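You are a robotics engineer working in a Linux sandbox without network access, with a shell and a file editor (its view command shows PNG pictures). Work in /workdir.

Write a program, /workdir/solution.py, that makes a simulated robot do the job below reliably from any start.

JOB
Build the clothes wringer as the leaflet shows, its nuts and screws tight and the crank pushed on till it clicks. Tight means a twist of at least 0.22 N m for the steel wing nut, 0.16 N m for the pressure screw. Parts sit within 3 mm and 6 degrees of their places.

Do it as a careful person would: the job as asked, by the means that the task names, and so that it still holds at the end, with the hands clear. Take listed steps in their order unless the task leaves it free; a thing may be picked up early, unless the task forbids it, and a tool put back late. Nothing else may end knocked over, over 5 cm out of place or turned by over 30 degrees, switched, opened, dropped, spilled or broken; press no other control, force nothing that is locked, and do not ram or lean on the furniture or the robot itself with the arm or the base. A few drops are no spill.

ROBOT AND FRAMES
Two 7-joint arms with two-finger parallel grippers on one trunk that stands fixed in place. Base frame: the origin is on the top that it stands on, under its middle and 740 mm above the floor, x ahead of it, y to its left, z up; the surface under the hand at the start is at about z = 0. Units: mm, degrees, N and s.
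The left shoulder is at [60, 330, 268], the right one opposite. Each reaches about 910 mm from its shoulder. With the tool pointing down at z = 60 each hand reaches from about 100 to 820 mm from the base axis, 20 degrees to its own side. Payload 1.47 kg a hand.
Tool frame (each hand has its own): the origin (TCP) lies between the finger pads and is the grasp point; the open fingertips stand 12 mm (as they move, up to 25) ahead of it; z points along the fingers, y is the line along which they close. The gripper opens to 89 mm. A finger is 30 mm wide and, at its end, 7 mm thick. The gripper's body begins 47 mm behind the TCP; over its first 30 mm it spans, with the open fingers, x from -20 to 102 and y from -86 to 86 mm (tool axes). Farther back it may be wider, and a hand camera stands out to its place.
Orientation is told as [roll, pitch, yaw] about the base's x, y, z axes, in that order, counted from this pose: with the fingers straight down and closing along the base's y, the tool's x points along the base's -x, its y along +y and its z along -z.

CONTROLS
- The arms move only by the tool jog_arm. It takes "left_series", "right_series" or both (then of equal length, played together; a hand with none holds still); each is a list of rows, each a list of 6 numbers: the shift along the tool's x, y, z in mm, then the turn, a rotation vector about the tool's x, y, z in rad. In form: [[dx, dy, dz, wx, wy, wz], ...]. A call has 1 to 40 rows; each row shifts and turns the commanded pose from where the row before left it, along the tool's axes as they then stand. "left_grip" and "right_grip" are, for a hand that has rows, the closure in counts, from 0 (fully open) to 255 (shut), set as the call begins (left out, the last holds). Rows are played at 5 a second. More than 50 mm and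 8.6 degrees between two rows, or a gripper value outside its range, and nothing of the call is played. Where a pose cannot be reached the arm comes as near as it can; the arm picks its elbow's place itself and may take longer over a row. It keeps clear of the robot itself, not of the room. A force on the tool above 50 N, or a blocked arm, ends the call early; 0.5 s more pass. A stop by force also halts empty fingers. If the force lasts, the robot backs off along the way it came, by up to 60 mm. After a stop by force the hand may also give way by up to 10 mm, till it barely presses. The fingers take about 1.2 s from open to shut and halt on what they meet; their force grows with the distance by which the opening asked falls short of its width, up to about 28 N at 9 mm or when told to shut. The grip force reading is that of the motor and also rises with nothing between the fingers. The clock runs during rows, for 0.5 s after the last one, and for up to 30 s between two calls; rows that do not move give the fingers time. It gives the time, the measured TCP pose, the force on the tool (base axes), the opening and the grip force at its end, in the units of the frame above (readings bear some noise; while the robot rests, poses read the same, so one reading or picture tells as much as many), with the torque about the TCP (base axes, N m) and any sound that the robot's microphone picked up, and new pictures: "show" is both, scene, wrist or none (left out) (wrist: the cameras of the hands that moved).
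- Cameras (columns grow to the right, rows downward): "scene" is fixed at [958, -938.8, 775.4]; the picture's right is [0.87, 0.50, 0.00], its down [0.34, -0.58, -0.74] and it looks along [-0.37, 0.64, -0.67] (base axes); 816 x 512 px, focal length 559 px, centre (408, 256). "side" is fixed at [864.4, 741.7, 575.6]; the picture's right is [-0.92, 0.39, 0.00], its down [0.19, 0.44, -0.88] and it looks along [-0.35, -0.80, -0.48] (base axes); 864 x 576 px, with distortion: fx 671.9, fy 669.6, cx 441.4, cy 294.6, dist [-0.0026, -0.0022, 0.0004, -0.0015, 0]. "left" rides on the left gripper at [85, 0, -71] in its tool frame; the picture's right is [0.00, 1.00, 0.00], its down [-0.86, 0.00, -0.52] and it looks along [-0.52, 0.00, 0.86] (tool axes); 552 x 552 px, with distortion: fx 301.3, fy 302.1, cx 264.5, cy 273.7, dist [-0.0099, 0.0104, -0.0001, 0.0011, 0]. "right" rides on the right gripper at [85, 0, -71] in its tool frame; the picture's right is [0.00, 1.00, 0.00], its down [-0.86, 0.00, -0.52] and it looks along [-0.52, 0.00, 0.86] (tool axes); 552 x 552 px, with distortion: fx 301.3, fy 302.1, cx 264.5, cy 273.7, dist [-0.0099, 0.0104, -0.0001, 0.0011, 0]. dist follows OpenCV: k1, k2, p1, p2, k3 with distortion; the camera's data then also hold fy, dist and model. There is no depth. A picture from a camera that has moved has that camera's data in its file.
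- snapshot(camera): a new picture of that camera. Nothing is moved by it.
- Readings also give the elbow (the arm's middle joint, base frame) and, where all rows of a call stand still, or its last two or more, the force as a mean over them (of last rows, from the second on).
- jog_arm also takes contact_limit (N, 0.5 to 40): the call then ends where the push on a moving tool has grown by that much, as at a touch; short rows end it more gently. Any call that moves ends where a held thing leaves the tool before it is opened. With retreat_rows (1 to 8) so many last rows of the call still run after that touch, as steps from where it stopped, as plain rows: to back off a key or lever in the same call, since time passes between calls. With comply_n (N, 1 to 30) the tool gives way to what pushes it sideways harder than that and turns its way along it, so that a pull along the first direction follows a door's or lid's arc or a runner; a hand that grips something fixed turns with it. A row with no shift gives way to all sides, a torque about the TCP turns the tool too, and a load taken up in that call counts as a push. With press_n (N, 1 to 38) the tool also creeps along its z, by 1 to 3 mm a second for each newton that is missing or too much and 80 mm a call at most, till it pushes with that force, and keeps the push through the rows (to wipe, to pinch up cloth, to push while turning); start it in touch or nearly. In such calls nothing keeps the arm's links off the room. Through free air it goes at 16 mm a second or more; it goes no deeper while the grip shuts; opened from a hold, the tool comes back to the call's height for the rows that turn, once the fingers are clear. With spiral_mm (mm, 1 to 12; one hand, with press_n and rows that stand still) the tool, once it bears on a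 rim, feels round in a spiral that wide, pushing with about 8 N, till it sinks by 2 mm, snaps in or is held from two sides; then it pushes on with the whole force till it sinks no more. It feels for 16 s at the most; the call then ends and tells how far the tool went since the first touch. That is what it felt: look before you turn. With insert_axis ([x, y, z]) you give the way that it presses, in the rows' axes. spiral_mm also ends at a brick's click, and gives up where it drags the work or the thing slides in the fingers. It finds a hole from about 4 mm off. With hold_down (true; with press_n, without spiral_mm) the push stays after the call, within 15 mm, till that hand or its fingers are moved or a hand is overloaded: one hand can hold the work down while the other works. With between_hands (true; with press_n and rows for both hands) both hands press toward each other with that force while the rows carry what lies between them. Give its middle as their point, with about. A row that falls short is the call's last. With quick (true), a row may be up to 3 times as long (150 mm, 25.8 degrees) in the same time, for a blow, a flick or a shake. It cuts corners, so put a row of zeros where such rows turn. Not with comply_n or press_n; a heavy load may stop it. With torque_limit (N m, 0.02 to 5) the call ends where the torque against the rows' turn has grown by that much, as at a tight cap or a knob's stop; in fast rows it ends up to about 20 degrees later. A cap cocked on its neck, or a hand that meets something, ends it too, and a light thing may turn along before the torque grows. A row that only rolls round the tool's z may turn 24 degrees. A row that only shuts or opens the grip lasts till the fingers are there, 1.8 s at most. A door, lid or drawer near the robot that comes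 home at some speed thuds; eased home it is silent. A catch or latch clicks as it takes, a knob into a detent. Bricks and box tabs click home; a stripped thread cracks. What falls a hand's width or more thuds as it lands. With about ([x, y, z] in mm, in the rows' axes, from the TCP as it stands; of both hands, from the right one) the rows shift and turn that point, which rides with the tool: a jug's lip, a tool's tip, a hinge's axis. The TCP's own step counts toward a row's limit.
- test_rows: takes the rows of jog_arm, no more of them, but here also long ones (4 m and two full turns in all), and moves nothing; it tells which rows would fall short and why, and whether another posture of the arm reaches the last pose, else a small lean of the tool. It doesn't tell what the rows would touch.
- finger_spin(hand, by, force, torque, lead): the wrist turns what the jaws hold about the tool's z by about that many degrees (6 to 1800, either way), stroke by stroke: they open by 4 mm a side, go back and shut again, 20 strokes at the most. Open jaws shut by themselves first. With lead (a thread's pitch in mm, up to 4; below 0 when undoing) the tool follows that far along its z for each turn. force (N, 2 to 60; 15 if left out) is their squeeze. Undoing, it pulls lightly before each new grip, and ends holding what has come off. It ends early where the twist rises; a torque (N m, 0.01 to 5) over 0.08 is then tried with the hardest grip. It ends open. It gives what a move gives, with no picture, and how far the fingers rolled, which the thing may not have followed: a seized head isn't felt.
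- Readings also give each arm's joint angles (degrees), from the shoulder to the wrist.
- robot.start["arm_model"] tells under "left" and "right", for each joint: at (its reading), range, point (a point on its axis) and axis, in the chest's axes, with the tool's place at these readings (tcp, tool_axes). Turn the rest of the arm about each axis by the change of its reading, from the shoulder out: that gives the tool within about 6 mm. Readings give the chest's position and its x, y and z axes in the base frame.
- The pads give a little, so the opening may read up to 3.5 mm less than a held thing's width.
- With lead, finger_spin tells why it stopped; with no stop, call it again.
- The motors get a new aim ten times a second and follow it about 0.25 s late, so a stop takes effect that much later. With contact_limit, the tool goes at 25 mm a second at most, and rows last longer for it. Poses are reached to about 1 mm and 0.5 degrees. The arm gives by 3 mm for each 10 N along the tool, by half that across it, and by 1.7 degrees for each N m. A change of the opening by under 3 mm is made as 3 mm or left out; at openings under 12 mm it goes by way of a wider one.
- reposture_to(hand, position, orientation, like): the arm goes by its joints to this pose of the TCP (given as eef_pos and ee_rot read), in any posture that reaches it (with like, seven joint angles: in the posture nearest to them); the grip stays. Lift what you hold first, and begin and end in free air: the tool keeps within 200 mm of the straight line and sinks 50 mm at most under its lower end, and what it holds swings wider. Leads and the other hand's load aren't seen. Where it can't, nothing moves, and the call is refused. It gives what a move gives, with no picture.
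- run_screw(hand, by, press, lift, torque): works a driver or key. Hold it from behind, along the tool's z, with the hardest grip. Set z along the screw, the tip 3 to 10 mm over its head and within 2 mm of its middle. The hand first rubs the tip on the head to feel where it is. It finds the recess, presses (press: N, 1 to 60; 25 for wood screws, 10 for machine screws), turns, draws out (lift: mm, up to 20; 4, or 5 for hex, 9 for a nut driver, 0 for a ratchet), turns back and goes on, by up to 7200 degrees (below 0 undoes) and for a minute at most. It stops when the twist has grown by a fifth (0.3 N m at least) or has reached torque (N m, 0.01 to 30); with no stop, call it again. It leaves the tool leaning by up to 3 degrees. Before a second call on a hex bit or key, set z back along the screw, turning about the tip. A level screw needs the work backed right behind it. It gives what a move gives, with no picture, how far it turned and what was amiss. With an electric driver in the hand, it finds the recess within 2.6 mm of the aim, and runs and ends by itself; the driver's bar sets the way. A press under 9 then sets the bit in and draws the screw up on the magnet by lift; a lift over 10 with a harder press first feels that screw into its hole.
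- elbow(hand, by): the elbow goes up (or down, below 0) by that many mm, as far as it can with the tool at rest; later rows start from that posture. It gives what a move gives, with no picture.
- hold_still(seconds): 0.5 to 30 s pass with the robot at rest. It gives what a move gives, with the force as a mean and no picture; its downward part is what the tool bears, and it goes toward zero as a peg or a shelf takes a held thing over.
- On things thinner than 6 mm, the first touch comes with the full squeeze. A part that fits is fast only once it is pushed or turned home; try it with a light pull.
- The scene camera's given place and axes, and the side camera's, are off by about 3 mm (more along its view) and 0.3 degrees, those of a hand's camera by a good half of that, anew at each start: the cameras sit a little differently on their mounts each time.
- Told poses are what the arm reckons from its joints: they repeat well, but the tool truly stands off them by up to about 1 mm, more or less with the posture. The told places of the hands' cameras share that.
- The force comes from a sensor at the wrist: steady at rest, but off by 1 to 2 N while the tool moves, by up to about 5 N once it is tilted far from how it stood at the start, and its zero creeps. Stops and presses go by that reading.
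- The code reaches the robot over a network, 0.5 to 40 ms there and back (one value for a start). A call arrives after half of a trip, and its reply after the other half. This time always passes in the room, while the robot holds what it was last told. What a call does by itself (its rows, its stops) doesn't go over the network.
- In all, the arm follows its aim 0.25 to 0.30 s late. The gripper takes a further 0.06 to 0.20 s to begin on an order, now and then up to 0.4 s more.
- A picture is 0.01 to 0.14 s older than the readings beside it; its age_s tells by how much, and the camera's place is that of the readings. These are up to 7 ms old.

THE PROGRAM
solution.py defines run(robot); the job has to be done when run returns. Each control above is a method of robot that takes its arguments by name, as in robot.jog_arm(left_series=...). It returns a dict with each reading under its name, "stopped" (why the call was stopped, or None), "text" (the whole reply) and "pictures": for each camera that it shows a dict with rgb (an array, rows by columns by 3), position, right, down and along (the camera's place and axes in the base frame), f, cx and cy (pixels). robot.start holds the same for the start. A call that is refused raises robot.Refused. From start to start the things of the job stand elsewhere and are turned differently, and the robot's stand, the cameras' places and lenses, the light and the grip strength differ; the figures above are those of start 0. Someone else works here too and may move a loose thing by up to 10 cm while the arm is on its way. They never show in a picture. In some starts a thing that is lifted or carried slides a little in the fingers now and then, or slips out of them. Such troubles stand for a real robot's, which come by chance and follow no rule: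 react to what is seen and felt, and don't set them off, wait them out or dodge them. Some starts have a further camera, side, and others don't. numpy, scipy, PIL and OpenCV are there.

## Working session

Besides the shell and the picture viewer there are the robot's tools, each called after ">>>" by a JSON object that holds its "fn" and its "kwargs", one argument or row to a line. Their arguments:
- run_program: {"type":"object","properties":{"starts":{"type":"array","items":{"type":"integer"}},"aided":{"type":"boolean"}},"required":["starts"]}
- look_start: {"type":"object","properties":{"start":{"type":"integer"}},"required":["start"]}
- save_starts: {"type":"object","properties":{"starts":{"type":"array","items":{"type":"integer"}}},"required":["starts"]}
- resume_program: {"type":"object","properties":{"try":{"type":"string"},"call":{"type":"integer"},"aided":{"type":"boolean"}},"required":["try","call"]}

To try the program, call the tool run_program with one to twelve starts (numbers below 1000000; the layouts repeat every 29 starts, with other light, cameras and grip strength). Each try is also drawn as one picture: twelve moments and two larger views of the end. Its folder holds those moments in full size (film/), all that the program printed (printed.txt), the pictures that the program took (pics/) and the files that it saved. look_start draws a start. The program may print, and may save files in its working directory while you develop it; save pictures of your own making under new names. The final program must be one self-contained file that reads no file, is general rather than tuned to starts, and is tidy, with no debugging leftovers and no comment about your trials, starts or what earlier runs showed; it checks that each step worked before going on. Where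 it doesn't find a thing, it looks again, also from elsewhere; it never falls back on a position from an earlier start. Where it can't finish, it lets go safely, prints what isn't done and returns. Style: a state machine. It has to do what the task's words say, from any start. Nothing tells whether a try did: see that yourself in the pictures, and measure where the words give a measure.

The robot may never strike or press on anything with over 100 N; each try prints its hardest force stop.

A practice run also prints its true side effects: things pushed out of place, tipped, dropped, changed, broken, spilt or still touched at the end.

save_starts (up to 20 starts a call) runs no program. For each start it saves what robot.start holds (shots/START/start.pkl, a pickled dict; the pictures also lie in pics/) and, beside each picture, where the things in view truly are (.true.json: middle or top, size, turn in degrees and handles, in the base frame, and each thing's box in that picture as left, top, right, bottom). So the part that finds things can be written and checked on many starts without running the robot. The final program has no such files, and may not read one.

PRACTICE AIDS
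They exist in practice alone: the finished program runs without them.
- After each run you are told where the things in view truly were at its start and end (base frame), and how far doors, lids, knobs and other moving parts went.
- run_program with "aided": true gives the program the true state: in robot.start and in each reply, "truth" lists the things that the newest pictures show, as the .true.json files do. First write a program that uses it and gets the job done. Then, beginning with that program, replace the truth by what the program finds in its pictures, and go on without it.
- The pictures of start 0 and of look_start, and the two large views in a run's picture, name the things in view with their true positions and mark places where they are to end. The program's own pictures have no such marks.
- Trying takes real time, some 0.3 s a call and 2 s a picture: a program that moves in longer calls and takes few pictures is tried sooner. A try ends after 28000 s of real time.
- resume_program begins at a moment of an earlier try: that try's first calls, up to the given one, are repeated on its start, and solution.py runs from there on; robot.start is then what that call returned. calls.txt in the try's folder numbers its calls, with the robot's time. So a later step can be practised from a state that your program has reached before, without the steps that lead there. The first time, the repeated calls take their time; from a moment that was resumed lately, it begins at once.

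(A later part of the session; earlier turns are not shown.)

```bash
cd /workdir/dev; cat p30_parts.py p40_vision.py
```

```text
# ---------------------------------------------------------------- the kit

POST = 118.0
SIDES = (1, -1)
TRAY_FLOOR = 4.0


def frame_shape():
    solids = [box((-140, 140), (-75, 75), (0, 12), 'green')]
    for end in SIDES:
        thick = (end * POST - 12, end * POST + 12)
        solids += [box((-90, 90), (end * 27, end * 31), (12, 16), 'green'),
                   box(thick, (-13, 13), (12, 56), 'green'),
                   Cylinder((end * POST, -end * 20), 3, 2, 184, 208)]
        for side in SIDES:
            wing = [(side * 27, 72), (side * 68, 72), (side * 68, 65), (side * 27, 25)]
            solids += [box(thick, (side * 13, side * 27), (12, 184), 'green'),
                       Prism(wing, 0, end * POST - 6, end * POST + 6, 'green'),
                       Cylinder((end * POST, side * 53), 2.5, 2, 72, 82)]
    return Shape(solids, rounding=1.8)


def pan_shape():
    walls = [box((-104, 104), (side * 23.1, side * 24.6), (-10, 10), 'grey') for side in SIDES]
    walls += [box((side * 102.5, side * 104), (-23.1, 23.1), (-10, 10), 'grey') for side in SIDES]
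    return Shape(walls + [box((-102.5, 102.5), (-23.1, 23.1), (-10, -8.5), 'grey')], rounding=0.5)


def bearing_shape():
    solids = [box((-12.8, 12.8), (-6, 6), (-10, -0.7), 'brass')]
    for side in SIDES:
        solids.append(box((-12.8, 12.8), (side * 6, side * 12.2), (-10, 10), 'brass'))
        for end in SIDES:
            solids.append(box((end * 12.8, end * 16.5), (side * 6, side * 19), (-6.5, 10), 'brass'))
        solids.append(box((side * 12.8, side * 16.5), (-6, 6), (-6.5, -0.7), 'brass'))
    return Shape(solids, spacing=3, rounding=1.3)


def saddle_shape():
    flanges = [box((end * 12.8, end * 16.5), (-19, 19), (-10, 0.3), 'brown') for end in SIDES]
    return Shape([box((-12.8, 12.8), (-12.4, 12.4), (-14, 0.3), 'brown'), Cylinder((0, 0), 4, 2, 0.3, 13, 'brown')]
                 + flanges, spacing=3, rounding=0.8)


def roller_shape(cranked):
    solids = [Cylinder((0, 0), 20, 0, -100, 100, 'white')]
    for end in SIDES:
        if cranked:
            solids += [Cylinder((0, 0), 14, 0, end * 100, end * 104.5, 'brass'),
                       Cylinder((0, 0), 12.2, 0, end * 107, end * 129, 'brass')]
        solids.append(Cylinder((0, 0), 5, 0, end * 100, 163 if cranked and end > 0 else end * 136))
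    return Shape(solids, rounding=2.5)


def plank_shape(half_width, half_height, holes):
    marks = [hole(x, y, side * half_height, radius, side) for x, y, radius in holes for side in SIDES]
    return Shape([box((-130, 130), (-half_width, half_width), (-half_height, half_height), 'wood')], marks)


def bar_shape():
    tongues = [box((end * 105, end * 130), (-12.4, 12.4), (-6, 6), 'green') for end in SIDES]
    return Shape([box((-105, 105), (-16, 16), (-6, 6), 'green')] + tongues)


def nut_shape():
    wings = [Prism([(3, side * 8), (12, side * 18), (19, side * 18), (19, side * 13), (8, side * 5)], 1, -1.75, 1.75)
             for side in SIDES]
    return Shape([Cylinder((0, 0), 8, 2, 0, 8)] + wings, [hole(0, 0, 8, 3)], spacing=2)


def screw_shape():
    return Shape([box((-18, 18), (-3.7, 3.7), (32, 50), 'red'), Cylinder((0, 0), 8, 2, 24.5, 32, 'red'),
                  Cylinder((0, 0), 4, 2, 0, 24.5)], spacing=3, rounding=1.0)


def crank_shape():
    return Shape([Cylinder((0, 0), 10.6, 0, -18.6, 6.3, 'green'), box((-5, 5), (10, 75.3), (-5, 5), 'green'),
                  Cylinder((70.3, 0), 11, 0, 5.5, 66, 'orange')], spacing=4)


def tray_shape(x, y, ribs=()):
    walls = [box((-x, x), (side * (y - 4.5), side * y), (0, 15.5)) for side in SIDES]
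    walls += [box((side * (x - 4.5), side * x), (-y, y), (0, 15.5)) for side in SIDES]
    return Shape(walls + [box((-x, x), (-y, y), (0, TRAY_FLOOR)), *ribs])


FRAME = frame_shape()
LARGE_TRAY = tray_shape(165, 140, [box((end * 80, end * 88), (87, 129), (0, 14)) for end in SIDES])
SMALL_TRAY = tray_shape(62, 144.5)
SHAPES = {
    'frame': FRAME,
    'pan': pan_shape(),
    'bearing': bearing_shape(),
    'plain roller': roller_shape(False),
    'crank roller': roller_shape(True),
    'saddle': saddle_shape(),
    'spring': Shape([Cylinder((0, 0), 8.4, 2, 0, 24)], [hole(0, 0, 23, 5.9), hole(0, 0, 1, 5.9, -1)], 3, 1.5),
    'bar': bar_shape(),
    'beam': plank_shape(27, 8, [(end * POST, -end * 20, 3.5) for end in SIDES] + [(end * 58, 0, 4.2) for end in SIDES]),
    'nut': nut_shape(),
    'screw': screw_shape(),
    'board': plank_shape(22, 6, [(end * POST, 0, 3.6) for end in SIDES]),
    'crank': crank_shape(),
}


# ---------------------------------------------------------------- the hand

CAMERA = pose((85, 0, -71), np.array([[0, 1, 0], [-0.8557, 0, -0.5175], [-0.5175, 0, 0.8557]]).T)


def fingertip(opening):
    """How far the fingertips stand ahead of the tool's origin."""
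    return float(np.sqrt(55 ** 2 - (opening / 2 - 9) ** 2) - 30.04)


def closure(opening):
    return int(round(np.interp(opening, (0, 3.2, 7.6, 16, 26, 36.8, 46.8, 58, 68, 78.8, 88.8),
                               (255, 245, 230, 210, 180, 150, 120, 90, 60, 30, 0))))


@functools.lru_cache(maxsize=None)
def hand_shape(opening, whole=True):
    """The gripper at an opening in whole mm; if not whole, only as much as its own camera sees."""
    tip, pad = fingertip(opening), opening / 2
    knuckle = np.interp(opening, (0, 33, 44, 89), (53, 67, 70.5, 87))
    solids = [box((-28, 28), (-48, 48), (-85, -45)) if whole else box((-24, 24), (-90, 90), (-85, -49.5))]
    for side in SIDES:
        link = [(side * pad, tip - 40), (side * (pad + 22), tip - 40), (side * (pad + 30), tip - 55), (0, -50)]
        solids += [box((-15.5, 15.5), (side * pad, side * (pad + 7)), (tip - 11, tip)),
                   box((-15.5, 15.5), (side * pad, side * (pad + 14)), (tip - 40, tip - 11)),
                   Prism(link[:3] + [(side * min(pad + 4, 20), -47)], 0, -15, 15),
                   box((-8, 8), (side * 30, side * knuckle), (tip - 78, tip - 58))]
    if whole:
        solids += [box((-37, 37), (-48, 48), (-120, -85)), Cylinder((0, 0), 46, 2, -285, -120),
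                   box((-57, -31), (-16, 16), (-118, -80)), box((75, 112), (-13, 13), (-96, -62)),
                   box((28, 75), (-13, 13), (-110, -80))]
    return Shape(solids)
# ---------------------------------------------------------------- pictures

# Each paint as ranges of log(red / green), log(green / blue) and brightness.
PAINTS = {
    'green': ((-0.8, -0.22), (0.05, 0.42), (20, 200)),
    'wood': ((-0.02, 0.22), (0.1, 0.48), (120, 300)),
    'white': ((-0.06, 0.12), (-0.06, 0.24), (90, 300)),
    'grey': ((-0.2, 0.06), (-0.2, 0.12), (40, 300)),
    'brass': ((-0.02, 0.24), (0.04, 1.5), (60, 300)),
    'brown': ((0.26, 0.55), (0.22, 0.75), (55, 235)),
    'orange': ((0.33, 0.7), (0.2, 0.65), (90, 300)),
    'red': ((0.45, 2.0), (-0.15, 0.2), (70, 300)),
    'blue': ((-0.9, -0.12), (-0.95, -0.22), (25, 300)),
}


def sample(image, pixels):
    spots = np.asarray(pixels, np.float32).reshape(-1, pixels.shape[-2], 2)
    values = cv2.remap(image, spots[..., 0], spots[..., 1], cv2.INTER_LINEAR)
    return values.reshape(pixels.shape[:-1] + image.shape[2:])


def edge_field(tone, blur, faint):
    """Edge directions as doubled angles, of length near 1 wherever the contrast is clear."""
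    smooth = cv2.GaussianBlur(tone, (0, 0), blur)
    gx, gy = (cv2.Sobel(smooth, cv2.CV_32F, *order, scale=blur / 8) for order in ((1, 0), (0, 1)))
    terms = np.dstack([np.sum(gx * gx - gy * gy, 2), np.sum(2 * gx * gy, 2), np.sum(gx * gx + gy * gy, 2)])
    terms = cv2.GaussianBlur(terms, (0, 0), 0.7 * blur)
    around = cv2.GaussianBlur(terms[..., 2], (0, 0), 1.5 * blur)
    field = terms[..., :2] / (0.6 * terms[..., 2] + 0.4 * around + faint ** 2)[..., None]
    return 1.3 * field - 0.8 * cv2.GaussianBlur(field, (0, 0), 3 * blur)


def balance(tangents):
    """Weights that keep a few short edges from being outvoted by many parallel ones."""
    weights = np.sum((unit(tangents) @ unit(tangents).T) ** 8, 1) ** -0.6
    return weights / weights.sum()


class View:
    """A hand camera's picture, freed of distortion, and where it was taken."""

    def __init__(self, picture, opening, mount, shift):
        left, _, right = np.linalg.svd(np.array([picture['right'], picture['down'], picture['along']]).T)
        self.told = shift @ pose(picture['position'], left @ right)
        self.pose, self.tool = self.told @ mount, self.told @ inverse(CAMERA)
        self.focal, self.centre = picture['f'], np.array([picture['cx'], picture['cy']]) - 0.5
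        lens, ideal = (np.array([[self.focal, 0, self.centre[0]], [0, fy, self.centre[1]], [0, 0, 1]])
                       for fy in (picture.get('fy', self.focal), self.focal))
        self.size = np.array(picture['rgb'].shape[1::-1])
        maps = cv2.initUndistortRectifyMap(lens, np.asarray(picture.get('dist', np.zeros(5)), float), None, ideal,
                                           tuple(map(int, self.size)), cv2.CV_32FC1)
        self.rgb = cv2.remap(np.asarray(picture['rgb'], np.float32), *maps, cv2.INTER_LINEAR,
                             borderMode=cv2.BORDER_REPLICATE)
        self.tone = np.sqrt(self.rgb * 255)
        self.smooth = cv2.GaussianBlur(self.tone, (0, 0), 0.7)
        self.hand = hand_shape(int(np.clip(round(opening), 0, 89)), whole=False)
        self.cache = {}

    def field(self, blur):
        if blur not in self.cache:
            self.cache[blur] = edge_field(self.tone, blur, 3.0)
        return self.cache[blur]

    def paint(self, name):
        """For each pixel, from 0 to 1, how well it agrees with a paint."""
        if name not in self.cache:
            smooth = cv2.GaussianBlur(self.rgb, (0, 0), 1.0) + 2
            red, green, blue = np.log(smooth).transpose(2, 0, 1)
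            measures = zip((red - green, green - blue, smooth.max(2)), PAINTS[name], (0.08, 0.1, 25))
            self.cache[name] = np.prod([np.clip(1 + np.minimum(value - low, high - value) / soft, 0, 1)
                                        for value, (low, high), soft in measures], 0).astype(np.float32)
        return self.cache[name]

    def pixels(self, local):
        return self.focal * local[..., :2] / np.maximum(local[..., 2:], 1.0) + self.centre

    def project(self, points):
        return self.pixels(apply(inverse(self.pose), points))

    def shows(self, points, others=()):
        """Which points lie in the picture with neither the hand nor the other things before them."""
        pixels = self.project(points)
        shown = (apply(inverse(self.pose), points)[:, 2] > 25) & np.all((pixels > 5) & (pixels < self.size - 6), 1)
        for (shape, where), margin in zip([(self.hand, self.tool), *others], itertools.chain([2.0], itertools.repeat(0.3))):
            if shown.any():
                into = inverse(where)
                shown[shown] = ~shape.blocks(apply(into, self.pose[:3, 3]), apply(into, points[shown]), margin)
        return shown

    def edges(self, shape, where, others=()):
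        """The shape's visible edge points and tangents, in its own axes."""
        eye = apply(inverse(where), self.pose[:3, 3])
        points, tangents = shape.seen(eye)
        shown = self.shows(apply(where, points), others)
        shown &= np.abs(np.sum(unit(points - eye) * unit(tangents), 1)) < 0.97
        return points[shown], tangents[shown]

    def agreement(self, points, tangents, poses, blur):
        """For each pose of a thing, how well the picture's edges run along its edges, at best 1."""
        local = inverse(self.pose) @ poses
        turned = local[:, :3, :3].transpose(0, 2, 1)
        spots, ways = points @ turned + local[:, None, :3, 3], tangents @ turned
        dx, dy = np.moveaxis(ways[..., :2] - spots[..., :2] / spots[..., 2:] * ways[..., 2:], -1, 0)
        field = sample(self.field(blur), self.pixels(spots))
        along = (field[..., 0] * (dy * dy - dx * dx) - 2 * field[..., 1] * dx * dy) / (dx * dx + dy * dy + 1e-9)
        return along @ balance(tangents)

    def colour(self, shape, where, others=()):
        """How well the picture shows the thing's paints where it would be."""
        points = apply(where, shape.inner)
        shown = self.shows(points, others)
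        if not shown.any():
            return 0.5
        pixels, paints = self.project(points[shown]), shape.paints[shown]
        return float(np.concatenate([sample(self.paint(paint), pixels[paints == paint]) for paint in set(paints)]).mean())

    def constraints(self, shape, where, reach, others=()):
        """Rows that tie small moves of the thing and of the camera to the edges found within reach (px)."""
        points, tangents = self.edges(shape, where, others)
        if len(points) < 6:
            return np.zeros((0, 12)), np.zeros(0)
        local = inverse(self.pose) @ where
        spots, ways = apply(local, points), tangents @ local[:3, :3].T
        slope = spots[:, :2] / spots[:, 2:]
        along = unit(ways[:, :2] - slope * ways[:, 2:])
        across = np.c_[-along[:, 1], along[:, 0]]
        steps = np.arange(-reach - 1, reach + 1.01, 0.5)
        line = self.pixels(spots)[:, None] + steps[:, None] * across[:, None]
        profile = sum(sample(self.smooth, line + shift * along[:, None]) for shift in (-1, 0, 1)) / 3
        contrast = np.linalg.norm(profile[:, 2:] - profile[:, :-2], axis=2)
        before, here, after = contrast[:, :-2], contrast[:, 1:-1], contrast[:, 2:]
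        peaks = np.where((here >= before) & (here > after), here * np.exp(-0.8 * (steps[2:-2] / reach) ** 2), 0)
        best = np.arange(len(points)), peaks.argmax(1)
        bend = np.minimum(before[best] - 2 * here[best] + after[best], -1e-6)
        offset = steps[2:-2][best[1]] + np.clip(0.25 * (before[best] - after[best]) / bend, -0.5, 0.5)
        weight = np.clip((np.where(peaks[best] > 0, here[best], 0) - 3) / 10, 0, 1)
        weight *= np.clip(1 - (offset / (reach + 0.5)) ** 2, 0, 1) ** 2 / (1 + (offset / max(0.5, reach / 3)) ** 2)
        weight = np.sqrt(weight * min(1.0, 60 / len(points))) / 0.5
        pull = self.focal / spots[:, 2:] * np.c_[across, -np.sum(across * slope, 1)]
        own = pull @ local[:3, :3]
        return np.c_[own, np.cross(points, own), -pull, -np.cross(spots, pull)] * weight[:, None], offset * weight


def spread(x, y, z, roll, pitch, yaw):
    """How uncertain a pose is along and about its own axes, from mm and degrees."""
    return np.r_[x, y, z, np.radians([roll, pitch, yaw])]


def twists(steps):
    poses = np.tile(np.eye(4), (len(steps), 1, 1))
    poses[:, :3, 3], poses[:, :3, :3] = steps[:, :3], Rotation.from_rotvec(steps[:, 3:]).as_matrix()
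    return poses


def align(view, shape, where, doubt, others=()):
    """Searches the poses about a guess for the one whose edges agree best with the picture."""
    points, tangents = view.edges(shape, where, others)
    if len(points) < 8:
        return where
    every = len(points) // 120 + 1
    points, tangents, random = points[::every], tangents[::every], np.random.default_rng(0)
    parents = np.zeros((1, 6))
    for blur, scale, count in ((2.5, 1.0, 700), (2.5, 0.4, 300), (1.0, 0.2, 300), (1.0, 0.08, 200)):
        steps = np.vstack([parents, parents[random.integers(len(parents), size=count)]
                           + random.normal(size=(count, 6)) * scale])
        scores = view.agreement(points, tangents, where @ twists(steps * doubt), blur) - 0.006 * np.sum(steps ** 2, 1)
        parents = steps[np.argsort(-scores)[:12]]
    return where @ twist(parents[0] * doubt)


def refine(views, shape, where, prior, doubt, others=(), reaches=(2.5, 2.0, 1.5, 1.5)):
    """Fits a pose to the edges in the pictures, drawn toward a prior of the given doubt."""
    for reach in reaches:
        normal, right = np.diag(doubt ** -2.0), -untwist(inverse(prior) @ where) / doubt ** 2
        for view in views:
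            rows, offsets = view.constraints(shape, where, reach, others)
            normal, right = normal + rows[:, :6].T @ rows[:, :6], right + rows[:, :6].T @ offsets
        where = where @ twist(np.linalg.solve(normal, right))
    return where


def likeness(view, shape, where, others=()):
    """From 0 to 1, how much the picture shows this thing at this pose; None if it is mostly out of sight."""
    points, tangents = view.edges(shape, where, others)
    if len(points) < np.clip(0.2 * len(shape.seen(apply(inverse(where), view.pose[:3, 3]))[0]), 8, 40):
        return None
    edges = float(view.agreement(points, tangents, where[None], 1.0)[0])
    return edges * (0.5 + 0.5 * view.colour(shape, where, others)) if len(shape.inner) else edges


def track(view, shape, guess, doubt, others=()):
    """The pose near a guess at which the picture shows the thing, and its likeness there."""
    where = refine([view], shape, align(view, shape, guess, doubt, others), guess, doubt, others)
    return where, likeness(view, shape, where, others) or 0.0


def calibrate(views, frame, others=()):
    """Fits a camera's seat on its hand together with the frame's pose, from pictures taken all round."""
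    mount, level = np.zeros(6), frame
    doubt = np.r_[spread(20, 20, 0.7, 0.15, 0.15, 5), spread(1.5, 1.5, 2.2, 0.2, 0.2, 0.2)]
    for reach in (5, 4, 3, 2.5, 2, 1.5, 1.5):
        normal, right = np.diag(doubt ** -2.0), -np.r_[untwist(inverse(level) @ frame), mount] / doubt ** 2
        for view in views:
            view.pose = view.told @ twist(mount)
            rows, offsets = view.constraints(FRAME, frame, reach, others)
            normal, right = normal + rows.T @ rows, right + rows.T @ offsets
        step = np.linalg.solve(normal, right)
        frame, mount = frame @ twist(step[:6]), mount + step[6:]
    for view in views:
        view.pose = view.told @ twist(mount)
    return twist(mount), frame


def sweep(view, shape, lying, centre, half_span, period, count):
    """Slides and turns the thing's outline over a top view of the table; gives the poses that agree best."""
    points, tangents = shape.seen(apply(inverse(lying), (0, 0, 1e4)))
    points, tangents = apply(lying, points), tangents @ lying[:3, :3].T
    lengths = np.linalg.norm(tangents[:, :2], axis=1)
    nearness = np.exp(-((points[:, 2, None] - points[:, 2]) / 6) ** 2)
    height = points[np.argmax(nearness @ lengths), 2]
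    level = (lengths > 0.3) & (np.abs(points[:, 2] - height) < 12)
    weights = balance(tangents[level, :2]) * np.sqrt(lengths[level])
    points, tangents = points[level, :2] @ (1, 1j), unit(tangents[level, :2]) @ (1, 1j)
    inner = apply(lying, shape.inner)[:, :2] @ (1, 1j)
    radius = np.abs(points).max()
    cell = float(np.clip(radius / 16, 1.0, 2.5))
    size = cv2.getOptimalDFTSize(int(2 * (half_span + radius) / cell))
    axis = (np.arange(size) - size // 2) * cell
    ground = np.dstack([*np.meshgrid(centre[0] + axis, centre[1] + axis), np.full((size, size), height)])
    pixels = view.project(ground)
    inside = cv2.erode(np.all((pixels > 2) & (pixels < view.size - 3), 2).astype(np.uint8), np.ones((7, 7)))
    field = edge_field(sample(view.smooth, pixels), 1.0, 4.0) * inside[..., None]
    layers = [(fft.fft2(field[..., 0] + 1j * field[..., 1]), points, -tangents ** 2 * weights / weights.sum(), 2)]
    for paint in set(shape.paints):
        mine = inner[shape.paints == paint]
        layers.append((fft.fft2(sample(view.paint(paint), pixels) - 1), mine, np.full(len(mine), 0.5 / len(inner)), 0))
    yaws = np.linspace(0, period, max(1, int(np.radians(period) * radius / (2.5 * cell))), endpoint=False)
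    scores = np.empty((len(yaws), size, size), np.float32)
    for index, turn in enumerate(np.exp(1j * np.radians(yaws))):
        total = 0
        for spectrum, spots, weights, power in layers:
            stamp, cells = np.zeros((size, size), np.complex64), np.round(spots * turn / cell)
            np.add.at(stamp, (cells.imag.astype(int), cells.real.astype(int)), weights * turn ** power)
            total = total + spectrum * np.conj(fft.fft2(stamp))
        scores[index] = fft.ifft2(total).real
    scores[:, np.abs(axis) > half_span] = scores[:, :, np.abs(axis) > half_span] = -1
    found, near = [], int(np.ceil(max(5.0, 0.15 * radius) / cell))
    for _ in range(count):
        index, row, column = np.unravel_index(scores.argmax(), scores.shape)
        found.append((float(scores[index, row, column]), flat(*ground[row, column, :2], 0, yaws[index]) @ lying))
        scores[np.abs(wrap(yaws - yaws[index], period)) < 25,
               max(row - near, 0):row + near + 1, max(column - near, 0):column + near + 1] = -1
    return found
```

```bash
cd /workdir/dev; cat p50_arm.py p65_way.py
```

```text
# ---------------------------------------------------------------- the arms

class Setback(Exception):
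    """A step did not work out as it should."""


def upright(position, yaw, pitch=0.0):
    """A tool pose with the fingers down, pitched so that the camera looks more steeply."""
    return pose(position, rot(Z, yaw) @ rot(Y, pitch) @ DOWN)


def lean_and_yaw(tool):
    """Splits a tool's orientation into its lean from straight down (rotation vector) and its yaw."""
    axis = np.cross(-Z, tool[:3, 2])
    lean = unit(axis) * np.arctan2(np.linalg.norm(axis), -tool[2, 2])
    return lean, yaw_of(Rotation.from_rotvec(-lean).as_matrix() @ tool[:3, :3] @ DOWN)


def paced(poses, pace, turn):
    """Takes poses from a finely drawn path at most `pace` mm and `turn` degrees apart, easing in and out."""
    steps = np.array([untwist(inverse(a) @ b) for a, b in zip(poses, poses[1:])])
    effort = np.maximum(np.linalg.norm(steps[:, :3], axis=1) / pace,
                        np.degrees(np.linalg.norm(steps[:, 3:], axis=1)) / turn)
    marks = np.r_[0, np.cumsum(effort + 1e-9)]
    ramp = max(1.0, pace / 10)
    for count in itertools.count(1):
        speeds = np.minimum(1, np.minimum(np.arange(1, count + 1), np.arange(count, 0, -1)) / ramp)
        if speeds.sum() >= marks[-1] - 1e-6:
            break
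    places = np.interp(np.cumsum(speeds) / speeds.sum() * marks[-1], marks, np.arange(len(marks)))
    indices = np.minimum(places.astype(int), len(steps) - 1)
    return [poses[i] @ twist(steps[i] * (place - i)) for i, place in zip(indices, places)]


def nearest(path, tool):
    """The pose on a path that lies nearest to the given one."""
    fine = [a @ twist(untwist(inverse(a) @ b) * share)
            for a, b in zip(path, path[1:]) for share in np.linspace(0, 1, 17)]
    return min(fine, key=lambda near: np.hypot(*gap(near, tool)))


class Chain:
    """An arm's joints, to tell beforehand whether and how it reaches a pose with its elbow up."""

    def __init__(self, model, chest):
        self.at, self.limits = np.array(model['at']), np.array(model['range'])
        self.axes, self.points = unit(model['axis']) @ chest[:3, :3].T, apply(chest, model['point'])
        self.tool = chest @ pose(model['tcp'], np.array(model['tool_axes']).T)
        self.shoulder = self.points[0]

    def forward(self, angles):
        """The tool's pose, and each joint's axis and point."""
        turns = Rotation.from_rotvec(self.axes * np.radians(angles - self.at)[:, None]).as_matrix()
        moved, axes, points = np.eye(4), [], []
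        for turn, axis, point in zip(turns, self.axes, self.points):
            axes.append(moved[:3, :3] @ axis)
            points.append(apply(moved, point))
            moved = moved @ pose(point - turn @ point, turn)
        return moved @ self.tool, np.array(axes), np.array(points)

    def bearing(self, tool):
        """The direction of the wrist from the shoulder."""
        wrist = apply(tool, (0, 0, -247)) - self.shoulder
        return float(np.degrees(np.arctan2(wrist[1], wrist[0])))

    def winding(self, tool):
        """How far the wrist is turned from its stop, from 0 to 360."""
        return (lean_and_yaw(tool)[1] - self.bearing(tool)) % 360

    def wound_yaw(self, tool):
        """The tool's yaw, counted so that going evenly between two values never crosses the wrist's stop."""
        return self.bearing(tool) + self.winding(tool)

    def stretch(self, tool):
        """How much of its length the arm needs."""
        wrist = apply(tool, (0, 0, -247)) - self.shoulder
        return float(np.hypot(np.hypot(*wrist[:2]) + 76 * tool[2, 2], wrist[2]) / 649)

    def solve(self, tool):
        """The joint angles for a pose, or None if it is out of reach or near a joint's stop."""
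        if self.stretch(tool) > 0.965 or not 15 < self.winding(tool) < 345:
            return None
        angles = np.array([0.0, 15, 0, 85, 0, 70, 0])
        now, axes, _ = self.forward(angles)
        angles[0] = axes[0, 2] * (self.bearing(tool) - self.bearing(now))
        angles[6] = axes[6, 2] * (self.winding(tool) - self.winding(now))
        free = [0, 1, 3, 4, 5, 6]
        for _ in range(25):
            now, axes, points = self.forward(angles)
            miss = np.r_[(tool - now)[:3, 3] / 300, Rotation.from_matrix(tool[:3, :3] @ now[:3, :3].T).as_rotvec()]
            if np.linalg.norm(miss) < 3e-3:
                within = np.all((angles > self.limits[:, 0] + 12) & (angles < self.limits[:, 1] - 12))
                return angles if within and angles[5] > 12 and abs(angles[4]) < 100 else None
            rates = np.c_[np.cross(axes, now[:3, 3] - points) / 300, axes][free].T
            step = np.degrees(np.linalg.solve(rates.T @ rates + 1e-4 * np.eye(6), rates.T @ miss))
            angles[free] += step * min(1.0, 25 / np.abs(step).max())
        return None


class Arm:
    """One arm with its gripper and camera.

    aim: the pose that it was last told.
    mount: how its camera is off from its given place.
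    shift: what makes its readings agree with those of the other arm.
    load: the shape that it holds, and that shape's pose in the tool's axes.
    """

    def __init__(self, robot, side, readings):
        self.robot, self.side, self.readings = robot, side, readings
        chest = pose(readings['chest position'], np.array(readings['chest axes']).T)
        self.chain = Chain(readings['arm_model'][side], chest)
        self.mount, self.shift, self.load = np.eye(4), np.eye(4), None
        self.aim, self.told_opening = self.pose, self.opening

    def read(self, name):
        return np.array(self.readings[f'{self.side}_{name}'], float)

    @property
    def pose(self):
        turn = Rotation.from_euler('xyz', self.read('ee_rot'), degrees=True).as_matrix()
        return self.shift @ pose(self.read('eef_pos'), turn @ DOWN)

    @property
    def opening(self):
        return float(self.read('grip_width'))

    @property
    def wrench(self):
        """Force and torque on the tool, in the base's axes."""
        averaged = f'{self.side}_mean force' in self.readings
        return np.r_[self.read('mean force' if averaged else 'ft_force'), self.read('wrist_torque')]

    def holds(self, width):
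        return max(width - 4, width / 2) < self.opening < width + 2.5

    def rebase(self, shift):
        self.shift, self.aim = shift @ self.shift, shift @ self.aim

    def call(self, control, **arguments):
        reply = getattr(self.robot, control)(**arguments)
        for key in [key for key in self.readings if key.endswith('mean force')]:
            del self.readings[key]
        self.readings.update(reply)
        return reply

    def play(self, poses, opening=None, rest=0, **options):
        """Goes through the poses and stays for `rest` rows; tells why it was stopped, if it was."""
        poses = list(poses) + [poses[-1] if len(poses) else self.aim] * rest
        if opening is not None:
            options[f'{self.side}_grip'], self.told_opening = closure(opening), opening
        for first in range(0, len(poses), 40):
            path = [self.aim] + poses[first:first + 40]
            rows = [np.round(untwist(inverse(a) @ b), 6).tolist() for a, b in zip(path, path[1:])]
            stopped = self.call('jog_arm', **{f'{self.side}_series': rows}, **options)['stopped']
            if stopped and "on the row's line" not in stopped:
                self.aim = self.pose
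            else:
                self.aim = nearest(path, self.pose) if stopped else path[-1]
            if stopped:
                return stopped
        return None

    def way_to(self, goal, pace=30.0, turn=7.0, start=None):
        start = self.aim if start is None else start
        way = untwist(inverse(start) @ goal)
        return paced([start @ twist(way * share) for share in np.linspace(0, 1, 9)], pace, turn)

    def line(self, goal, pace=30.0, turn=7.0, **options):
        return self.play(self.way_to(goal, pace, turn), **options)

    def move(self, goal, pace=30.0, **options):
        """Goes straight through free air."""
        stopped = self.line(goal, pace, **options)
        if stopped:
            raise Setback(f'the {self.side} arm was stopped: {stopped}')

    def grip(self, opening):
        """Opens or shuts the fingers on the spot and waits for them."""
        self.play([], opening, rest=2)

    def travel(self, goal, ceiling, opening=None):
        """Goes to a pose over everything in the way; ceiling(points) is the height that the points must keep."""
        start, body = self.aim, hand_shape(int(min(89, max(self.told_opening, self.opening, opening or 0)))).skin[::3]
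        if self.load:
            body = np.vstack([body, apply(self.load[1], self.load[0].skin)])
        ends = [np.r_[end[:3, 3], lean_and_yaw(end)[0], self.chain.wound_yaw(end)] for end in (start, goal)]
        ways = np.linspace(*ends, 40)
        path = [pose(way[:3], Rotation.from_rotvec(way[3:6]).as_matrix() @ rot(Z, way[6]) @ DOWN) for way in ways]
        needs = np.array([way[2] + np.max(ceiling(spots) - spots[:, 2])
                          for way, spots in zip(ways, (apply(tool, body) for tool in path))])
        stride = max(np.linalg.norm(ways[1, :2] - ways[0, :2]), 2 * abs(ways[1, 6] - ways[0, 6]), 0.5)
        apart = np.maximum(np.abs(np.arange(40)[:, None] - np.arange(40)) - 1, 0) * stride
        heights = np.maximum(ways[:, 2], np.max(needs - 1.5 * apart, 1))
        path = [start] + [shifted(tool, Z * (height - tool[2, 3])) for tool, height in zip(path, heights)] + [goal]
        stopped = self.play(paced(path, 36.0 if self.load else 48.0, 8.2), opening, rest=1)
        if not stopped and np.any(np.greater(gap(self.pose, goal), (2.5, 0.7))):
            self.play([], rest=2)
            self.aim = self.pose
            stopped = self.line(goal, rest=2)
        if stopped or np.any(np.greater(gap(self.pose, goal), (5, 2))):
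            self.aim = self.pose
            raise Setback(f'the {self.side} arm did not arrive: {stopped or "it fell short"}')
        self.raise_elbow()

    def raise_elbow(self):
        """Keeps the elbow from drifting aside, where it would meet the wall or the leaflet."""
        angles = self.chain.solve(self.aim)
        sag = 0 if angles is None else self.chain.forward(angles)[2][3, 2] - self.read('elbow')[2]
        if sag > 15:
            self.call('elbow', hand=self.side, by=float(sag))

    def unwind(self, goal):
        """Goes by its joints to a pose in free air, with the elbow up and the wrist unwound."""
        told = inverse(self.shift) @ goal
        orientation = Rotation.from_matrix(told[:3, :3] @ DOWN).as_euler('xyz', degrees=True)
        stopped = self.call('reposture_to', hand=self.side, position=told[:3, 3].tolist(),
                            orientation=orientation.tolist(), like=self.chain.solve(goal).tolist())['stopped']
        self.aim = self.pose if stopped else goal

    def look(self):
        picture = self.robot.snapshot(camera=self.side)['pictures'][self.side]
        return View(picture, self.opening, self.mount, self.shift)
# ---------------------------------------------------------------- putting a part in by feel

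class Hunt:
    """Narrows down where an opening lies from the places at which a part has caught on its rim."""

    def __init__(self, step):
        self.play, self.ends = np.array(step.play), SIDES if step.long else (0,)
        self.guesses = np.random.default_rng(0).normal(size=(900, 3)) * (1.2, 1.0, 0.8 * step.long)
        self.weights, self.tries = np.ones(len(self.guesses)), 0

    def passes(self, offsets, end):
        x, y, swing = np.moveaxis(self.guesses[:, None] - offsets, -1, 0)
        return 1 / (1 + ((x / self.play[0]) ** 2 + ((y + end * swing) / self.play[1]) ** 2) ** 3)

    def caught(self, offset, lever, slope):
        """Takes in a touch at this offset, felt `lever` mm along the part; a bevel pushes toward the opening."""
        for end in self.ends:
            passing = self.passes(offset[None], end)[:, 0]
            self.weights *= 0.3 + passing if end * lever < -70 else 1.05 - passing
        x, y, swing = (self.guesses - offset).T
        self.weights *= 1 + 0.7 * np.tanh(2.5 * unit(np.c_[x, y + swing * np.clip(lever / POST, -1, 1)]) @ slope)
        self.tries += 1

    def best(self):
        tries = self.guesses[:300]
        return tries[np.argmax(self.weights @ np.prod([self.passes(tries, end) for end in self.ends], 0))]


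class Way:
    """The line along which a held part goes to its goal.

    An offset from the line is two shifts and a swing, the latter in mm at the posts. The part is to keep
    to the `wanted` offset; as the joints lag a little, another one has to be `asked` for.
    """

    GIVE = np.array([0.15, 0.15, 3.5])
    NOISE = np.array([0.7, 0.7, 0.06])

    def __init__(self, arm, step, frame, goal):
        self.arm, self.step = arm, step
        self.line, self.hold = frame @ goal @ step.axes(goal), arm.load[1] @ step.axes(goal)
        self.wanted, self.asked, self.spin = np.zeros(3), np.zeros(3), 0.0
        self.free, self.hunt = arm.wrench, Hunt(step)
        self.feel()

    def tool(self, height):
        x, y, swing = self.asked
        return self.line @ flat(x, y, height, np.degrees(swing / POST) - self.spin) @ inverse(self.hold)

    def part(self, tool):
        return inverse(self.line) @ tool @ self.hold

    @property
    def told(self):
        return self.part(self.arm.aim)[2, 3]

    def feel(self):
        """Takes the part's height and offset, and the load on it, from the latest readings."""
        where = self.part(self.arm.pose)
        self.height = where[2, 3]
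        self.offset = np.r_[where[:2, 3], np.radians(yaw_of(where)) * POST * self.step.long]
        self.force, self.torque = (self.arm.wrench - self.free).reshape(2, 3) @ self.line[:3, :3]
        self.aside = np.r_[self.force[:2], self.torque[2] * self.step.long]

    def trim(self):
        """Gives way to guides that push the part aside, and makes up for the lag."""
        give = self.GIVE * np.sign(self.aside) * np.maximum(np.abs(self.aside) - self.NOISE, 0)
        self.wanted = self.wanted + give
        self.asked = self.asked + np.clip(self.wanted - self.offset + give, -1.5, 1.5)

    def play(self, poses, opening=None, rest=2, **limit):
        """Tells whether the limit was met."""
        stopped = self.arm.play(poses, opening, rest, **limit)
        if stopped and 'asked' not in stopped:
            raise Setback(stopped)
        self.feel()
        return bool(stopped)

    def go(self, *heights, **limit):
        return self.play([self.tool(height) for height in heights], **limit)

    def line_up(self, height):
        for above in (2.4, 1.2, 0):
            self.go(height + above)
            self.trim()

    def stretch(self, floor):
        """The next heights on the way down, close together about a rim, and the force that is to stop them."""
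        def slow(height):
            return any(-3.5 < height - rim < 5 for rim in (*self.step.rims, 0))

        heights = [self.told]
        while heights[-1] > floor and slow(heights[-1]) == slow(heights[0]):
            heights.append(max(floor, heights[-1] - (1.0 if slow(heights[-1] - 3.5) or slow(heights[0]) else 4.5)))
        return heights[1:], 3 if slow(heights[0]) else 6

    def descend(self, floor):
        """Goes down till the part bears on something or has come to the floor; tells whether it bears."""
        for _ in range(40):
            if self.told < floor + 0.1:
                return False
            heights, limit = self.stretch(floor)
            if self.go(*heights, contact_limit=limit):
                self.go(self.height - 1.2)
            if self.force[2] > np.clip(0.8 * np.linalg.norm(self.aside * (1, 1, 1000 / POST)), 1.8, 6):
                return True
            self.trim()
        raise Setback('the part sticks on its way in')

    def step_aside(self):
        """Lifts the part off what it has caught on, and chooses the next place to try."""
        lever = inverse(self.hold)[0, 3] - 1000 * self.torque[1] / max(self.force[2], 1)
        self.hunt.caught(self.offset, lever, self.force[:2] / max(self.force[2], 3))
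        self.go(self.height + 2, self.height + 4.5)
        best = self.hunt.best()
        self.wanted, self.asked = best, self.asked + best - self.wanted

    def turn(self, by, height, pace, opening=None, **options):
        """Goes to a height and turns the part clockwise about its axis; tells whether a limit was met."""
        poses, count = [self.arm.aim] * (opening is not None) + [self.tool(height)], int(np.ceil(abs(by) / pace))
        for _ in range(count):
            self.spin += by / count
            poses.append(self.tool(height))
        stopped = self.play(poses, opening, **options)
        self.spin -= wrap(yaw_of(self.part(self.arm.aim)) + self.spin)
        return stopped
```

```bash
cd /workdir/dev; cat p60_plan.py
```

```text
# ---------------------------------------------------------------- how parts are taken and where they go

@dataclass
class Grip:
    """The tool's pose in a part's axes, the part's width there, and how reluctantly the grip is chosen."""
    pose: np.ndarray
    width: float
    cost: float


def grips(closing, width, places, pitches=(0,), rolls=(0,)):
    """Grips closing along the part's x or y, for each (offset, fingertip height, cost), pitch and roll."""
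    aside, found = np.cross(Z, closing), []
    for (offset, height, cost), pitch, roll, sign in itertools.product(places, pitches, rolls, SIDES):
        for side, way in itertools.product(SIDES if offset else (1,), SIDES if pitch else (1,)):
            fingers = rot(closing, way * pitch) @ -Z
            axes = np.array([np.cross(sign * closing, fingers), sign * closing, fingers]).T
            tip = aside * side * offset + Z * (height + 15.5 * np.sin(np.radians(pitch)))
            tool = pose(rotation=rot(aside, roll)) @ pose(tip - fingers * fingertip(width), axes)
            hidden = offset and inverse(tool)[0, 3] < 0
            found.append(Grip(tool, width, cost + pitch / 12 + 0.6 * hidden))
    return found


def crank_grips():
    """The crank is held by its arm, aslant, so that it can be turned from lying to hanging."""
    return [Grip(pose((0, along, 0)) @ grip.pose, grip.width, along / 30)
            for along, pitch in ((32, 30), (34, 38), (36, 45), (38, 52))
            for grip in grips(X, 10, [(0, -7, 0)], (pitch,)) if grip.pose[1, 2] > 0]


@dataclass
class Kind:
    """A sort of thing: how many there are, how it lies and looks, and how it can be held."""
    count: int
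    rest: float
    period: float
    usual: float
    doubt: np.ndarray
    grips: list


ROLLER_GRIPS = grips(Y, 40, [(22, -9, 0), (30, -9, 0.5), (0, -9, 0)], (0, 14))
KINDS = {
    'frame': Kind(1, 0, 180, 0.46, spread(12, 5, 0.7, 0.2, 0.2, 1.5), []),
    'beam': Kind(1, 22, 180, 1.0, spread(5, 3, 2, 2, 0.7, 1), grips(Y, 54, [(20, -5, 0), (0, -5, 0.3)], (0, 10))),
    'board': Kind(2, 20, 180, 0.88, spread(6, 4, 3, 7, 2, 1.5),
                  grips(Y, 45.6, [(20, -4.5, 0), (0, -4.5, 0.3)], rolls=(17, -17))
                  + grips(Y, 44, [(0, -3, 1), (25, -3, 1.5), (45, -3, 2.5)])),
    'bar': Kind(1, 20, 180, 0.77, spread(5, 3, 2, 2, 0.7, 1), grips(Y, 32, [(20, -6, 0), (0, -6, 0.3), (0, -3, 1.5)], (0, 10))),
    'crank roller': Kind(1, 24, 360, 0.63, spread(6, 3, 1.5, 0.01, 0.7, 1), ROLLER_GRIPS),
    'plain roller': Kind(1, 24, 180, 0.78, spread(6, 3, 1.5, 0.01, 0.7, 1), ROLLER_GRIPS),
    'pan': Kind(1, 14, 180, 0.55, spread(6, 3, 1.5, 1, 0.7, 1), grips(Y, 50, [(22, -1, 0), (22, 3, 1)], (0, 10))),
    'crank': Kind(1, 14.7, 360, 0.6, spread(3, 3, 1, 1, 1, 2), crank_grips()),
    'saddle': Kind(2, 18, 180, 0.41, spread(2.5, 2.5, 1, 1.5, 1.5, 5),
                   grips(X, 33, [(15, -8, 0), (0, -8, 0.5)], (0, 12)) + grips(X, 8, [(0, 3, 2)]) + grips(Y, 8, [(0, 3, 2)])),
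    'bearing': Kind(2, 14, 180, 0.42, spread(2.5, 2.5, 1, 1.5, 1.5, 5), grips(X, 33, [(15, 1, 0), (0, 1, 1)], (0, 12))),
    'screw': Kind(2, 4, 180, 0.42, spread(3, 3, 1, 1, 1, 6), grips(Y, 7.4, [(0, 36, 0)])),
    'nut': Kind(2, 4, 180, 0.43, spread(2, 2, 1, 1, 1, 7), grips(Y, 3.5, [(0, 12.5, 0)])),
    'spring': Kind(2, 4, 1, 0.63, spread(2, 2, 1, 1, 1, 0.01),
                   grips(X, 17.5, [(0, 17.5, 0)]) + grips(Y, 17.5, [(0, 17.5, 0)])),
}


@dataclass
class Step:
    """A leaflet step for one part or, if it is not lasting, a step that only lays the part down.

    goals: the poses, in the frame's axes, at which the hand may leave the part.
    rims: how far out from there, along the way in, the part passes edges on which it can catch.
    play: by how much it may be off along x and y and still pass them.
    lands: how near to its goal it has to come before it bears on something.
    fall: from how high it may be let slide home where the hand can't follow it.
    twist, pitch: the torque that makes it tight, and how far it sinks with a turn.
    """
    name: str
    kind: str
    goals: list
    rims: tuple
    play: tuple
    lands: float = 2.5
    fall: float = 0.0
    twist: float = 0.0
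    pitch: float = 0.0
    lasting: bool = True

    @property
    def long(self):
        return bool(np.ptp(SHAPES[self.kind].corners) > 150)

    @property
    def aslant(self):
        return self.lasting and self.kind in ('board', 'crank')

    def axes(self, goal):
        """Turns the part's axes so that z points back along the way in; a tipped board comes in half as slanted."""
        if self.aslant and self.kind == 'crank':
            return pose(rotation=rot(Y, 90))
        return pose(rotation=rot(unit(np.cross(Z, goal[2, :3])), tilt_of(goal) / (2 if self.aslant else 1)))

    def before(self, goal, height):
        """A goal drawn back along the way in."""
        return goal @ pose(self.axes(goal)[:3, 2] * height)

    def standoff(self, tool):
        """From where the hand comes to a pose at the frame, and to where it leaves."""
        return tool @ pose((0, 0, -55)) if self.aslant else shifted(tool, Z * 25)


def turned(x, y, z, by):
    return [flat(x, y, z, yaw) for yaw in range(0, 360, by)]


def tipped_board(side):
    """A board goes onto its pins tipped outward over the brackets' ends, to make room for the hand."""
    return [pose((0, side * 52.2, 72 + 15.8 * np.tan(np.radians(tip))), rot(X, -side * tip)) @ goal
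            for tip in (18, 20) for goal in turned(0, 0, 6, 180)]


def laying_down(step, place):
    return Step(step.name, step.kind, [place], (22,), (2, 2), lands=6, lasting=False)


ENDS = (('right', -1), ('left', 1))
STEPS = [
    Step('drip pan', 'pan', turned(0, 0, 22, 180), (172, 4), (2, 2)),
    *[Step(f'{name} bearing', 'bearing', turned(end * POST, 0, 66, 180), (128, 124.5), (0.8, 0.8), fall=80)
      for name, end in ENDS],
    Step('plain roller', 'plain roller', turned(0, 0, 70, 180), (134, 26, 11), (1.5, 1.2)),
    Step('crank roller', 'crank roller', turned(0, 0, 110, 360), (94, 88, 80, 74), (1.5, 0.8)),
    *[Step(f'{name} saddle', 'saddle', turned(end * POST, 0, 136.3, 180), (61.7, 57.7), (0.8, 0.6), fall=52)
      for name, end in ENDS],
    *[Step(f'{name} spring', 'spring', turned(end * POST, 0, 136.3, 30), (47.7,), (3, 3), fall=36)
      for name, end in ENDS],
    Step('pressure bar', 'bar', turned(0, 0, 166.3, 180), (23.7,), (1, 0.6)),
    Step('top beam', 'beam', turned(0, 0, 192, 180), (24,), (0.7, 0.7)),
    *[Step(f'{name} wing nut', 'nut', turned(end * POST, -end * 20, 200, 30), (8,), (1, 1),
           lands=10, twist=0.22, pitch=1.0) for name, end in ENDS],
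    *[Step(f'{name} pressure screw', 'screw', turned(end * 58, 0, 175, 30), (25, 8), (1, 1),
           lands=13, twist=0.16, pitch=1.25) for name, end in ENDS],
    *[Step(f'{name} feed board', 'board', tipped_board(side), (8,), (1, 1)) for name, side in (('near', 1), ('far', -1))],
    Step('crank', 'crank', [pose((171, 0, 110), rot(X, swing - 90)) for swing in (0, 8, 16, 24, 32)], (10.6,), (0.8, 0.8),
         lands=7),
]


@dataclass(eq=False)
class Thing:
    """Something that has been seen. Once it is built in, `seat` is its pose in the frame's axes."""
    kind: str
    pose: np.ndarray
    seat: np.ndarray = None

    @property
    def shape(self):
        return SHAPES[self.kind]


@dataclass
class Plan:
    """Which arm takes a part by which grip, opened how wide, to which goal, and how far above it lets go."""
    arm: object
    grip: Grip
    opening: float
    goal: np.ndarray
    release: float


def clearance(shape, where, others):
    """The least gap between a shape and the others, negative where they overlap; at most 8 mm."""
    least = 8.0
    for other, there in others:
        for a, b, into in ((shape, other, inverse(there) @ where), (other, shape, inverse(where) @ there)):
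            points = apply(into, a.skin)
            points = points[np.all((points > b.low - least) & (points < b.high + least), 1)]
            if len(points):
                least = min(least, float(b.depth(points).min()))
    return least


class Bench:
    """What is known of the table: the frame, the parts and the room around them."""

    def __init__(self):
        self.frame, self.things, self.trays = np.eye(4), [], {}

    def set_frame(self, frame):
        self.frame = frame
        for thing in self.things:
            if thing.seat is not None:
                thing.pose = frame @ thing.seat

    def loose(self, kind=None):
        return [thing for thing in self.things if thing.seat is None and kind in (None, thing.kind)]

    def missing(self):
        kinds = [thing.kind for thing in self.things] + ['frame']
        return [kind for kind, sort in KINDS.items() if kinds.count(kind) < sort.count]

    def built(self, but=None):
        return [(thing.shape, thing.pose) for thing in self.things if thing.seat is not None and thing is not but]

    def wringer(self, but=None):
        return [(FRAME, self.frame)] + self.built(but)

    def solids(self, but=None):
        return [(FRAME, self.frame)] + [(thing.shape, thing.pose) for thing in self.things if thing is not but]

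    def hidden(self, thing, eye):
        """The share of a thing's edges that the wringer hides from an eye."""
        points = apply(thing.pose, thing.shape.seen(apply(inverse(thing.pose), eye))[0])
        return float(np.mean(np.any([shape.blocks(apply(inverse(where), eye), apply(inverse(where), points), 0.3)
                                     for shape, where in self.wringer(thing)], 0)))

    def add_tray(self, view, side, centre):
        """Fits a tray to the blue in a picture: a large one on either side, the small one ahead."""
        axis, shape = np.arange(-230.0, 231), LARGE_TRAY if side else SMALL_TRAY
        ground = np.dstack([*np.meshgrid(centre[0] + axis, centre[1] + axis), np.full((461, 461), 14.0)])
        blue, brush = (sample(view.paint('blue'), view.project(ground)) > 0.5).astype(np.uint8), np.ones((3, 3))
        blue = cv2.morphologyEx(cv2.morphologyEx(blue, cv2.MORPH_CLOSE, brush), cv2.MORPH_OPEN, brush)
        for outline in cv2.findContours(blue, cv2.RETR_EXTERNAL, cv2.CHAIN_APPROX_SIMPLE)[0]:
            middle, size, yaw = cv2.minAreaRect(outline)
            if np.allclose(sorted(size), sorted(2 * shape.high[:2]), atol=20):
                self.trays[side] = flat(*(np.add(centre, middle) - 230), 0, wrap(yaw, 90) + 180 * (side < 0))

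    def leaflet(self, points):
        """The height of the room that is left to the leaflet on its stand, beside and behind the frame."""
        foot = min(self.frame[0, 3] - 110, 340)
        beside = (points[:, 1] > self.frame[1, 3] - 30) & (points[:, 0] > 90)
        return np.where(beside, np.clip((foot - points[:, 0]) * 1.8, 0, 275), 0)

    def ceiling(self, points):
        """The height above which points can be moved about freely."""
        x, y, _ = np.abs(apply(inverse(self.frame), points)).T
        peak = max(where[2, 3] + shape.high[2] for shape, where in self.wringer()) + 20
        top = np.where((x < 160) & (y < 55), peak, np.where((x < 250) & (y < 100), 135, 75))
        return np.maximum(top, self.leaflet(points + (-20, 20, 0)) + 15)

    def room_for(self, tool, opening, but, margin):
        """Whether the hand at this pose keeps clear of the table, the room and all parts but one."""
        hand = hand_shape(int(round(opening)))
        skin = apply(tool, hand.skin)
        if np.any(skin[:, 2] < self.leaflet(skin) + 1.5) or skin[:, 1].max() > self.frame[1, 3] + 620:
            return False
        trays = [(LARGE_TRAY if side else SMALL_TRAY, where) for side, where in self.trays.items()]
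        return clearance(hand, tool, self.solids(but) + trays) > margin

    def sightings(self, view, kinds, centre, half_span):
        """The likeliest poses of some kinds of thing in a picture, each with its likeness as a share of the usual."""
        found = []
        for kind in kinds:
            sort, shape = KINDS[kind], SHAPES[kind]
            for score, guess in sweep(view, shape, pose((0, 0, sort.rest)), centre, half_span, sort.period, 6):
                if score > 0.1:
                    where, likely = track(view, shape, guess, sort.doubt, self.wringer())
                    found.append((likely / sort.usual, Thing(kind, where)))
        return found

    def review(self, view):
        """Forgets the loose parts that a picture no longer shows where they were."""
        for thing in self.loose():
            others, sort = self.solids(thing), KINDS[thing.kind]
            if np.mean(view.shows(apply(thing.pose, thing.shape.corners))) > 0.9:
                if track(view, thing.shape, thing.pose, sort.doubt, others)[1] < 0.5 * sort.usual:
                    self.things.remove(thing)

    def take_in(self, sightings, least):
        """Adds the sightings that are still missing and overlap nothing known: clear ones and plain kinds first."""
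        for likely, thing in sorted(sightings, key=lambda item: (item[0] < 0.75, list(KINDS).index(item[1].kind), -item[0])):
            if thing.kind in self.missing() and likely > least and not self.occupied(thing):
                self.things.append(thing)

    def occupied(self, thing):
        def within(a, here, b, there):
            points = apply(inverse(there) @ here, a.skin)
            inside = np.all((points[:, :2] > b.low[:2]) & (points[:, :2] < b.high[:2]), 1)
            return np.mean(inside & (b.depth(points) < 5))
        return any(max(within(thing.shape, thing.pose, *other), within(*other, thing.shape, thing.pose)) > 0.15
                   for other in self.solids(thing))


def strain(arm, tool):
    """How awkward a pose is for an arm: far out, across the table, or with the wrist near its stop."""
    wound = arm.chain.winding(tool)
    across = max(0.0, -np.sign(arm.chain.shoulder[1]) * tool[1, 3])
    return (max(0.0, arm.chain.stretch(tool) - 0.8) * 12) ** 2 + across / 200 + (abs(wound - 180) / 160) ** 4


def parting_opening(grip):
    return max(grip.width + 6, 13.0)


def pick_opening(bench, arm, thing, grip):
    """The widest useful opening with which the hand gets at a part by this grip, or None."""
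    tool = thing.pose @ grip.pose
    way = [tool] + [shifted(tool @ pose((0, 0, -30)), Z * lift) for lift in (0, 40, 80)]
    if tool[2, 2] > -0.55 or any(arm.chain.solve(at) is None for at in (way[0], way[-1])):
        return None
    for spare in (14, 10, 6):
        opening = float(np.clip(grip.width + spare, 13, 88))
        if all(bench.room_for(at, opening, thing, 1.2) for at in way):
            return opening
    return None


def release_height(bench, arm, thing, grip, goal, step):
    """The least height above a goal at which the hand can let go of the part, or None."""
    def tool(height):
        return bench.frame @ step.before(goal, height) @ grip.pose

    def free(at, opening=parting_opening(grip)):
        return bench.room_for(at, opening, thing, 1.2)

    outside = step.standoff(tool(step.rims[0] + 4))
    if outside[2, 2] > -0.55 or any(arm.chain.solve(at) is None for at in (outside, tool(0))):
        return None
    if step.twist and not 290 < arm.chain.winding(outside) < 335:
        return None
    for lift in np.arange(0, step.fall + 1, 1.0 if step.fall < 40 else 3.0):
        if free(tool(lift)):
            opening = grip.width if step.aslant else parting_opening(grip)
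            clear = all(free(tool(height), opening) for height in np.arange(step.rims[0] + 6, lift, -15))
            return float(lift) if clear and free(outside) and free(shifted(outside, Z * 40)) else None
    return None


def make_plan(bench, arms, things, step):
    """The easiest way to take one of the parts straight to its place: the part and the plan, or None."""
    options = [(grip.cost + strain(arm, thing.pose @ grip.pose) + strain(arm, bench.frame @ goal @ grip.pose)
                + tilt_of(inverse(step.goals[0]) @ goal) / 6, thing, arm, grip, goal)
               for thing in things for arm in arms for grip in KINDS[thing.kind].grips for goal in step.goals]
    best, lowest, openings = None, np.inf, {}
    for cost, thing, arm, grip, goal in sorted(options, key=lambda option: option[0]):
        if cost >= lowest:
            break
        key = thing, arm, id(grip)
        if key not in openings:
            openings[key] = pick_opening(bench, arm, thing, grip)
        release = openings[key] and release_height(bench, arm, thing, grip, goal, step)
        if release is not None:
            cost += release / 25 + (grip.width + 14 - openings[key]) / 6
            if cost < lowest:
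                best, lowest = (thing, Plan(arm, grip, openings[key], goal, release)), cost
    return best


def resting_places(bench, kind):
    """Where a part can be laid down to be taken anew: on a tray's ribs, between them, or on the table."""
    trays, low = [tray for side, tray in sorted(bench.trays.items()) if side], SHAPES[kind].low[2]
    if kind == 'board':
        return [tray @ flat(0, 100, 20, yaw) for tray in trays for yaw in (0, 180)]
    if np.ptp(SHAPES[kind].corners) > 150:
        return [flat(*(bench.frame[:2, 3] - (150, 200)), -low, yaw) for yaw in (90, 270)]
    return [tray @ flat(x, y, TRAY_FLOOR - low, yaw) for tray in trays for y in (38, -40) for x in (0, 45, -45)
            for yaw in (90, 180)]


def make_detour(bench, arms, things, step):
    """A step that lays one of the parts down where it can be taken to its place, with the part and the plan."""
    for thing in things:
        for place in resting_places(bench, thing.kind):
            if clearance(thing.shape, place, bench.solids(thing)) > 5:
                detour = laying_down(step, inverse(bench.frame) @ place)
                found, now, thing.pose = make_plan(bench, arms, [thing], detour), thing.pose, place
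                helps = found and make_plan(bench, arms, [thing], step)
                thing.pose = now
                if helps:
                    return detour, *found
    return None
```

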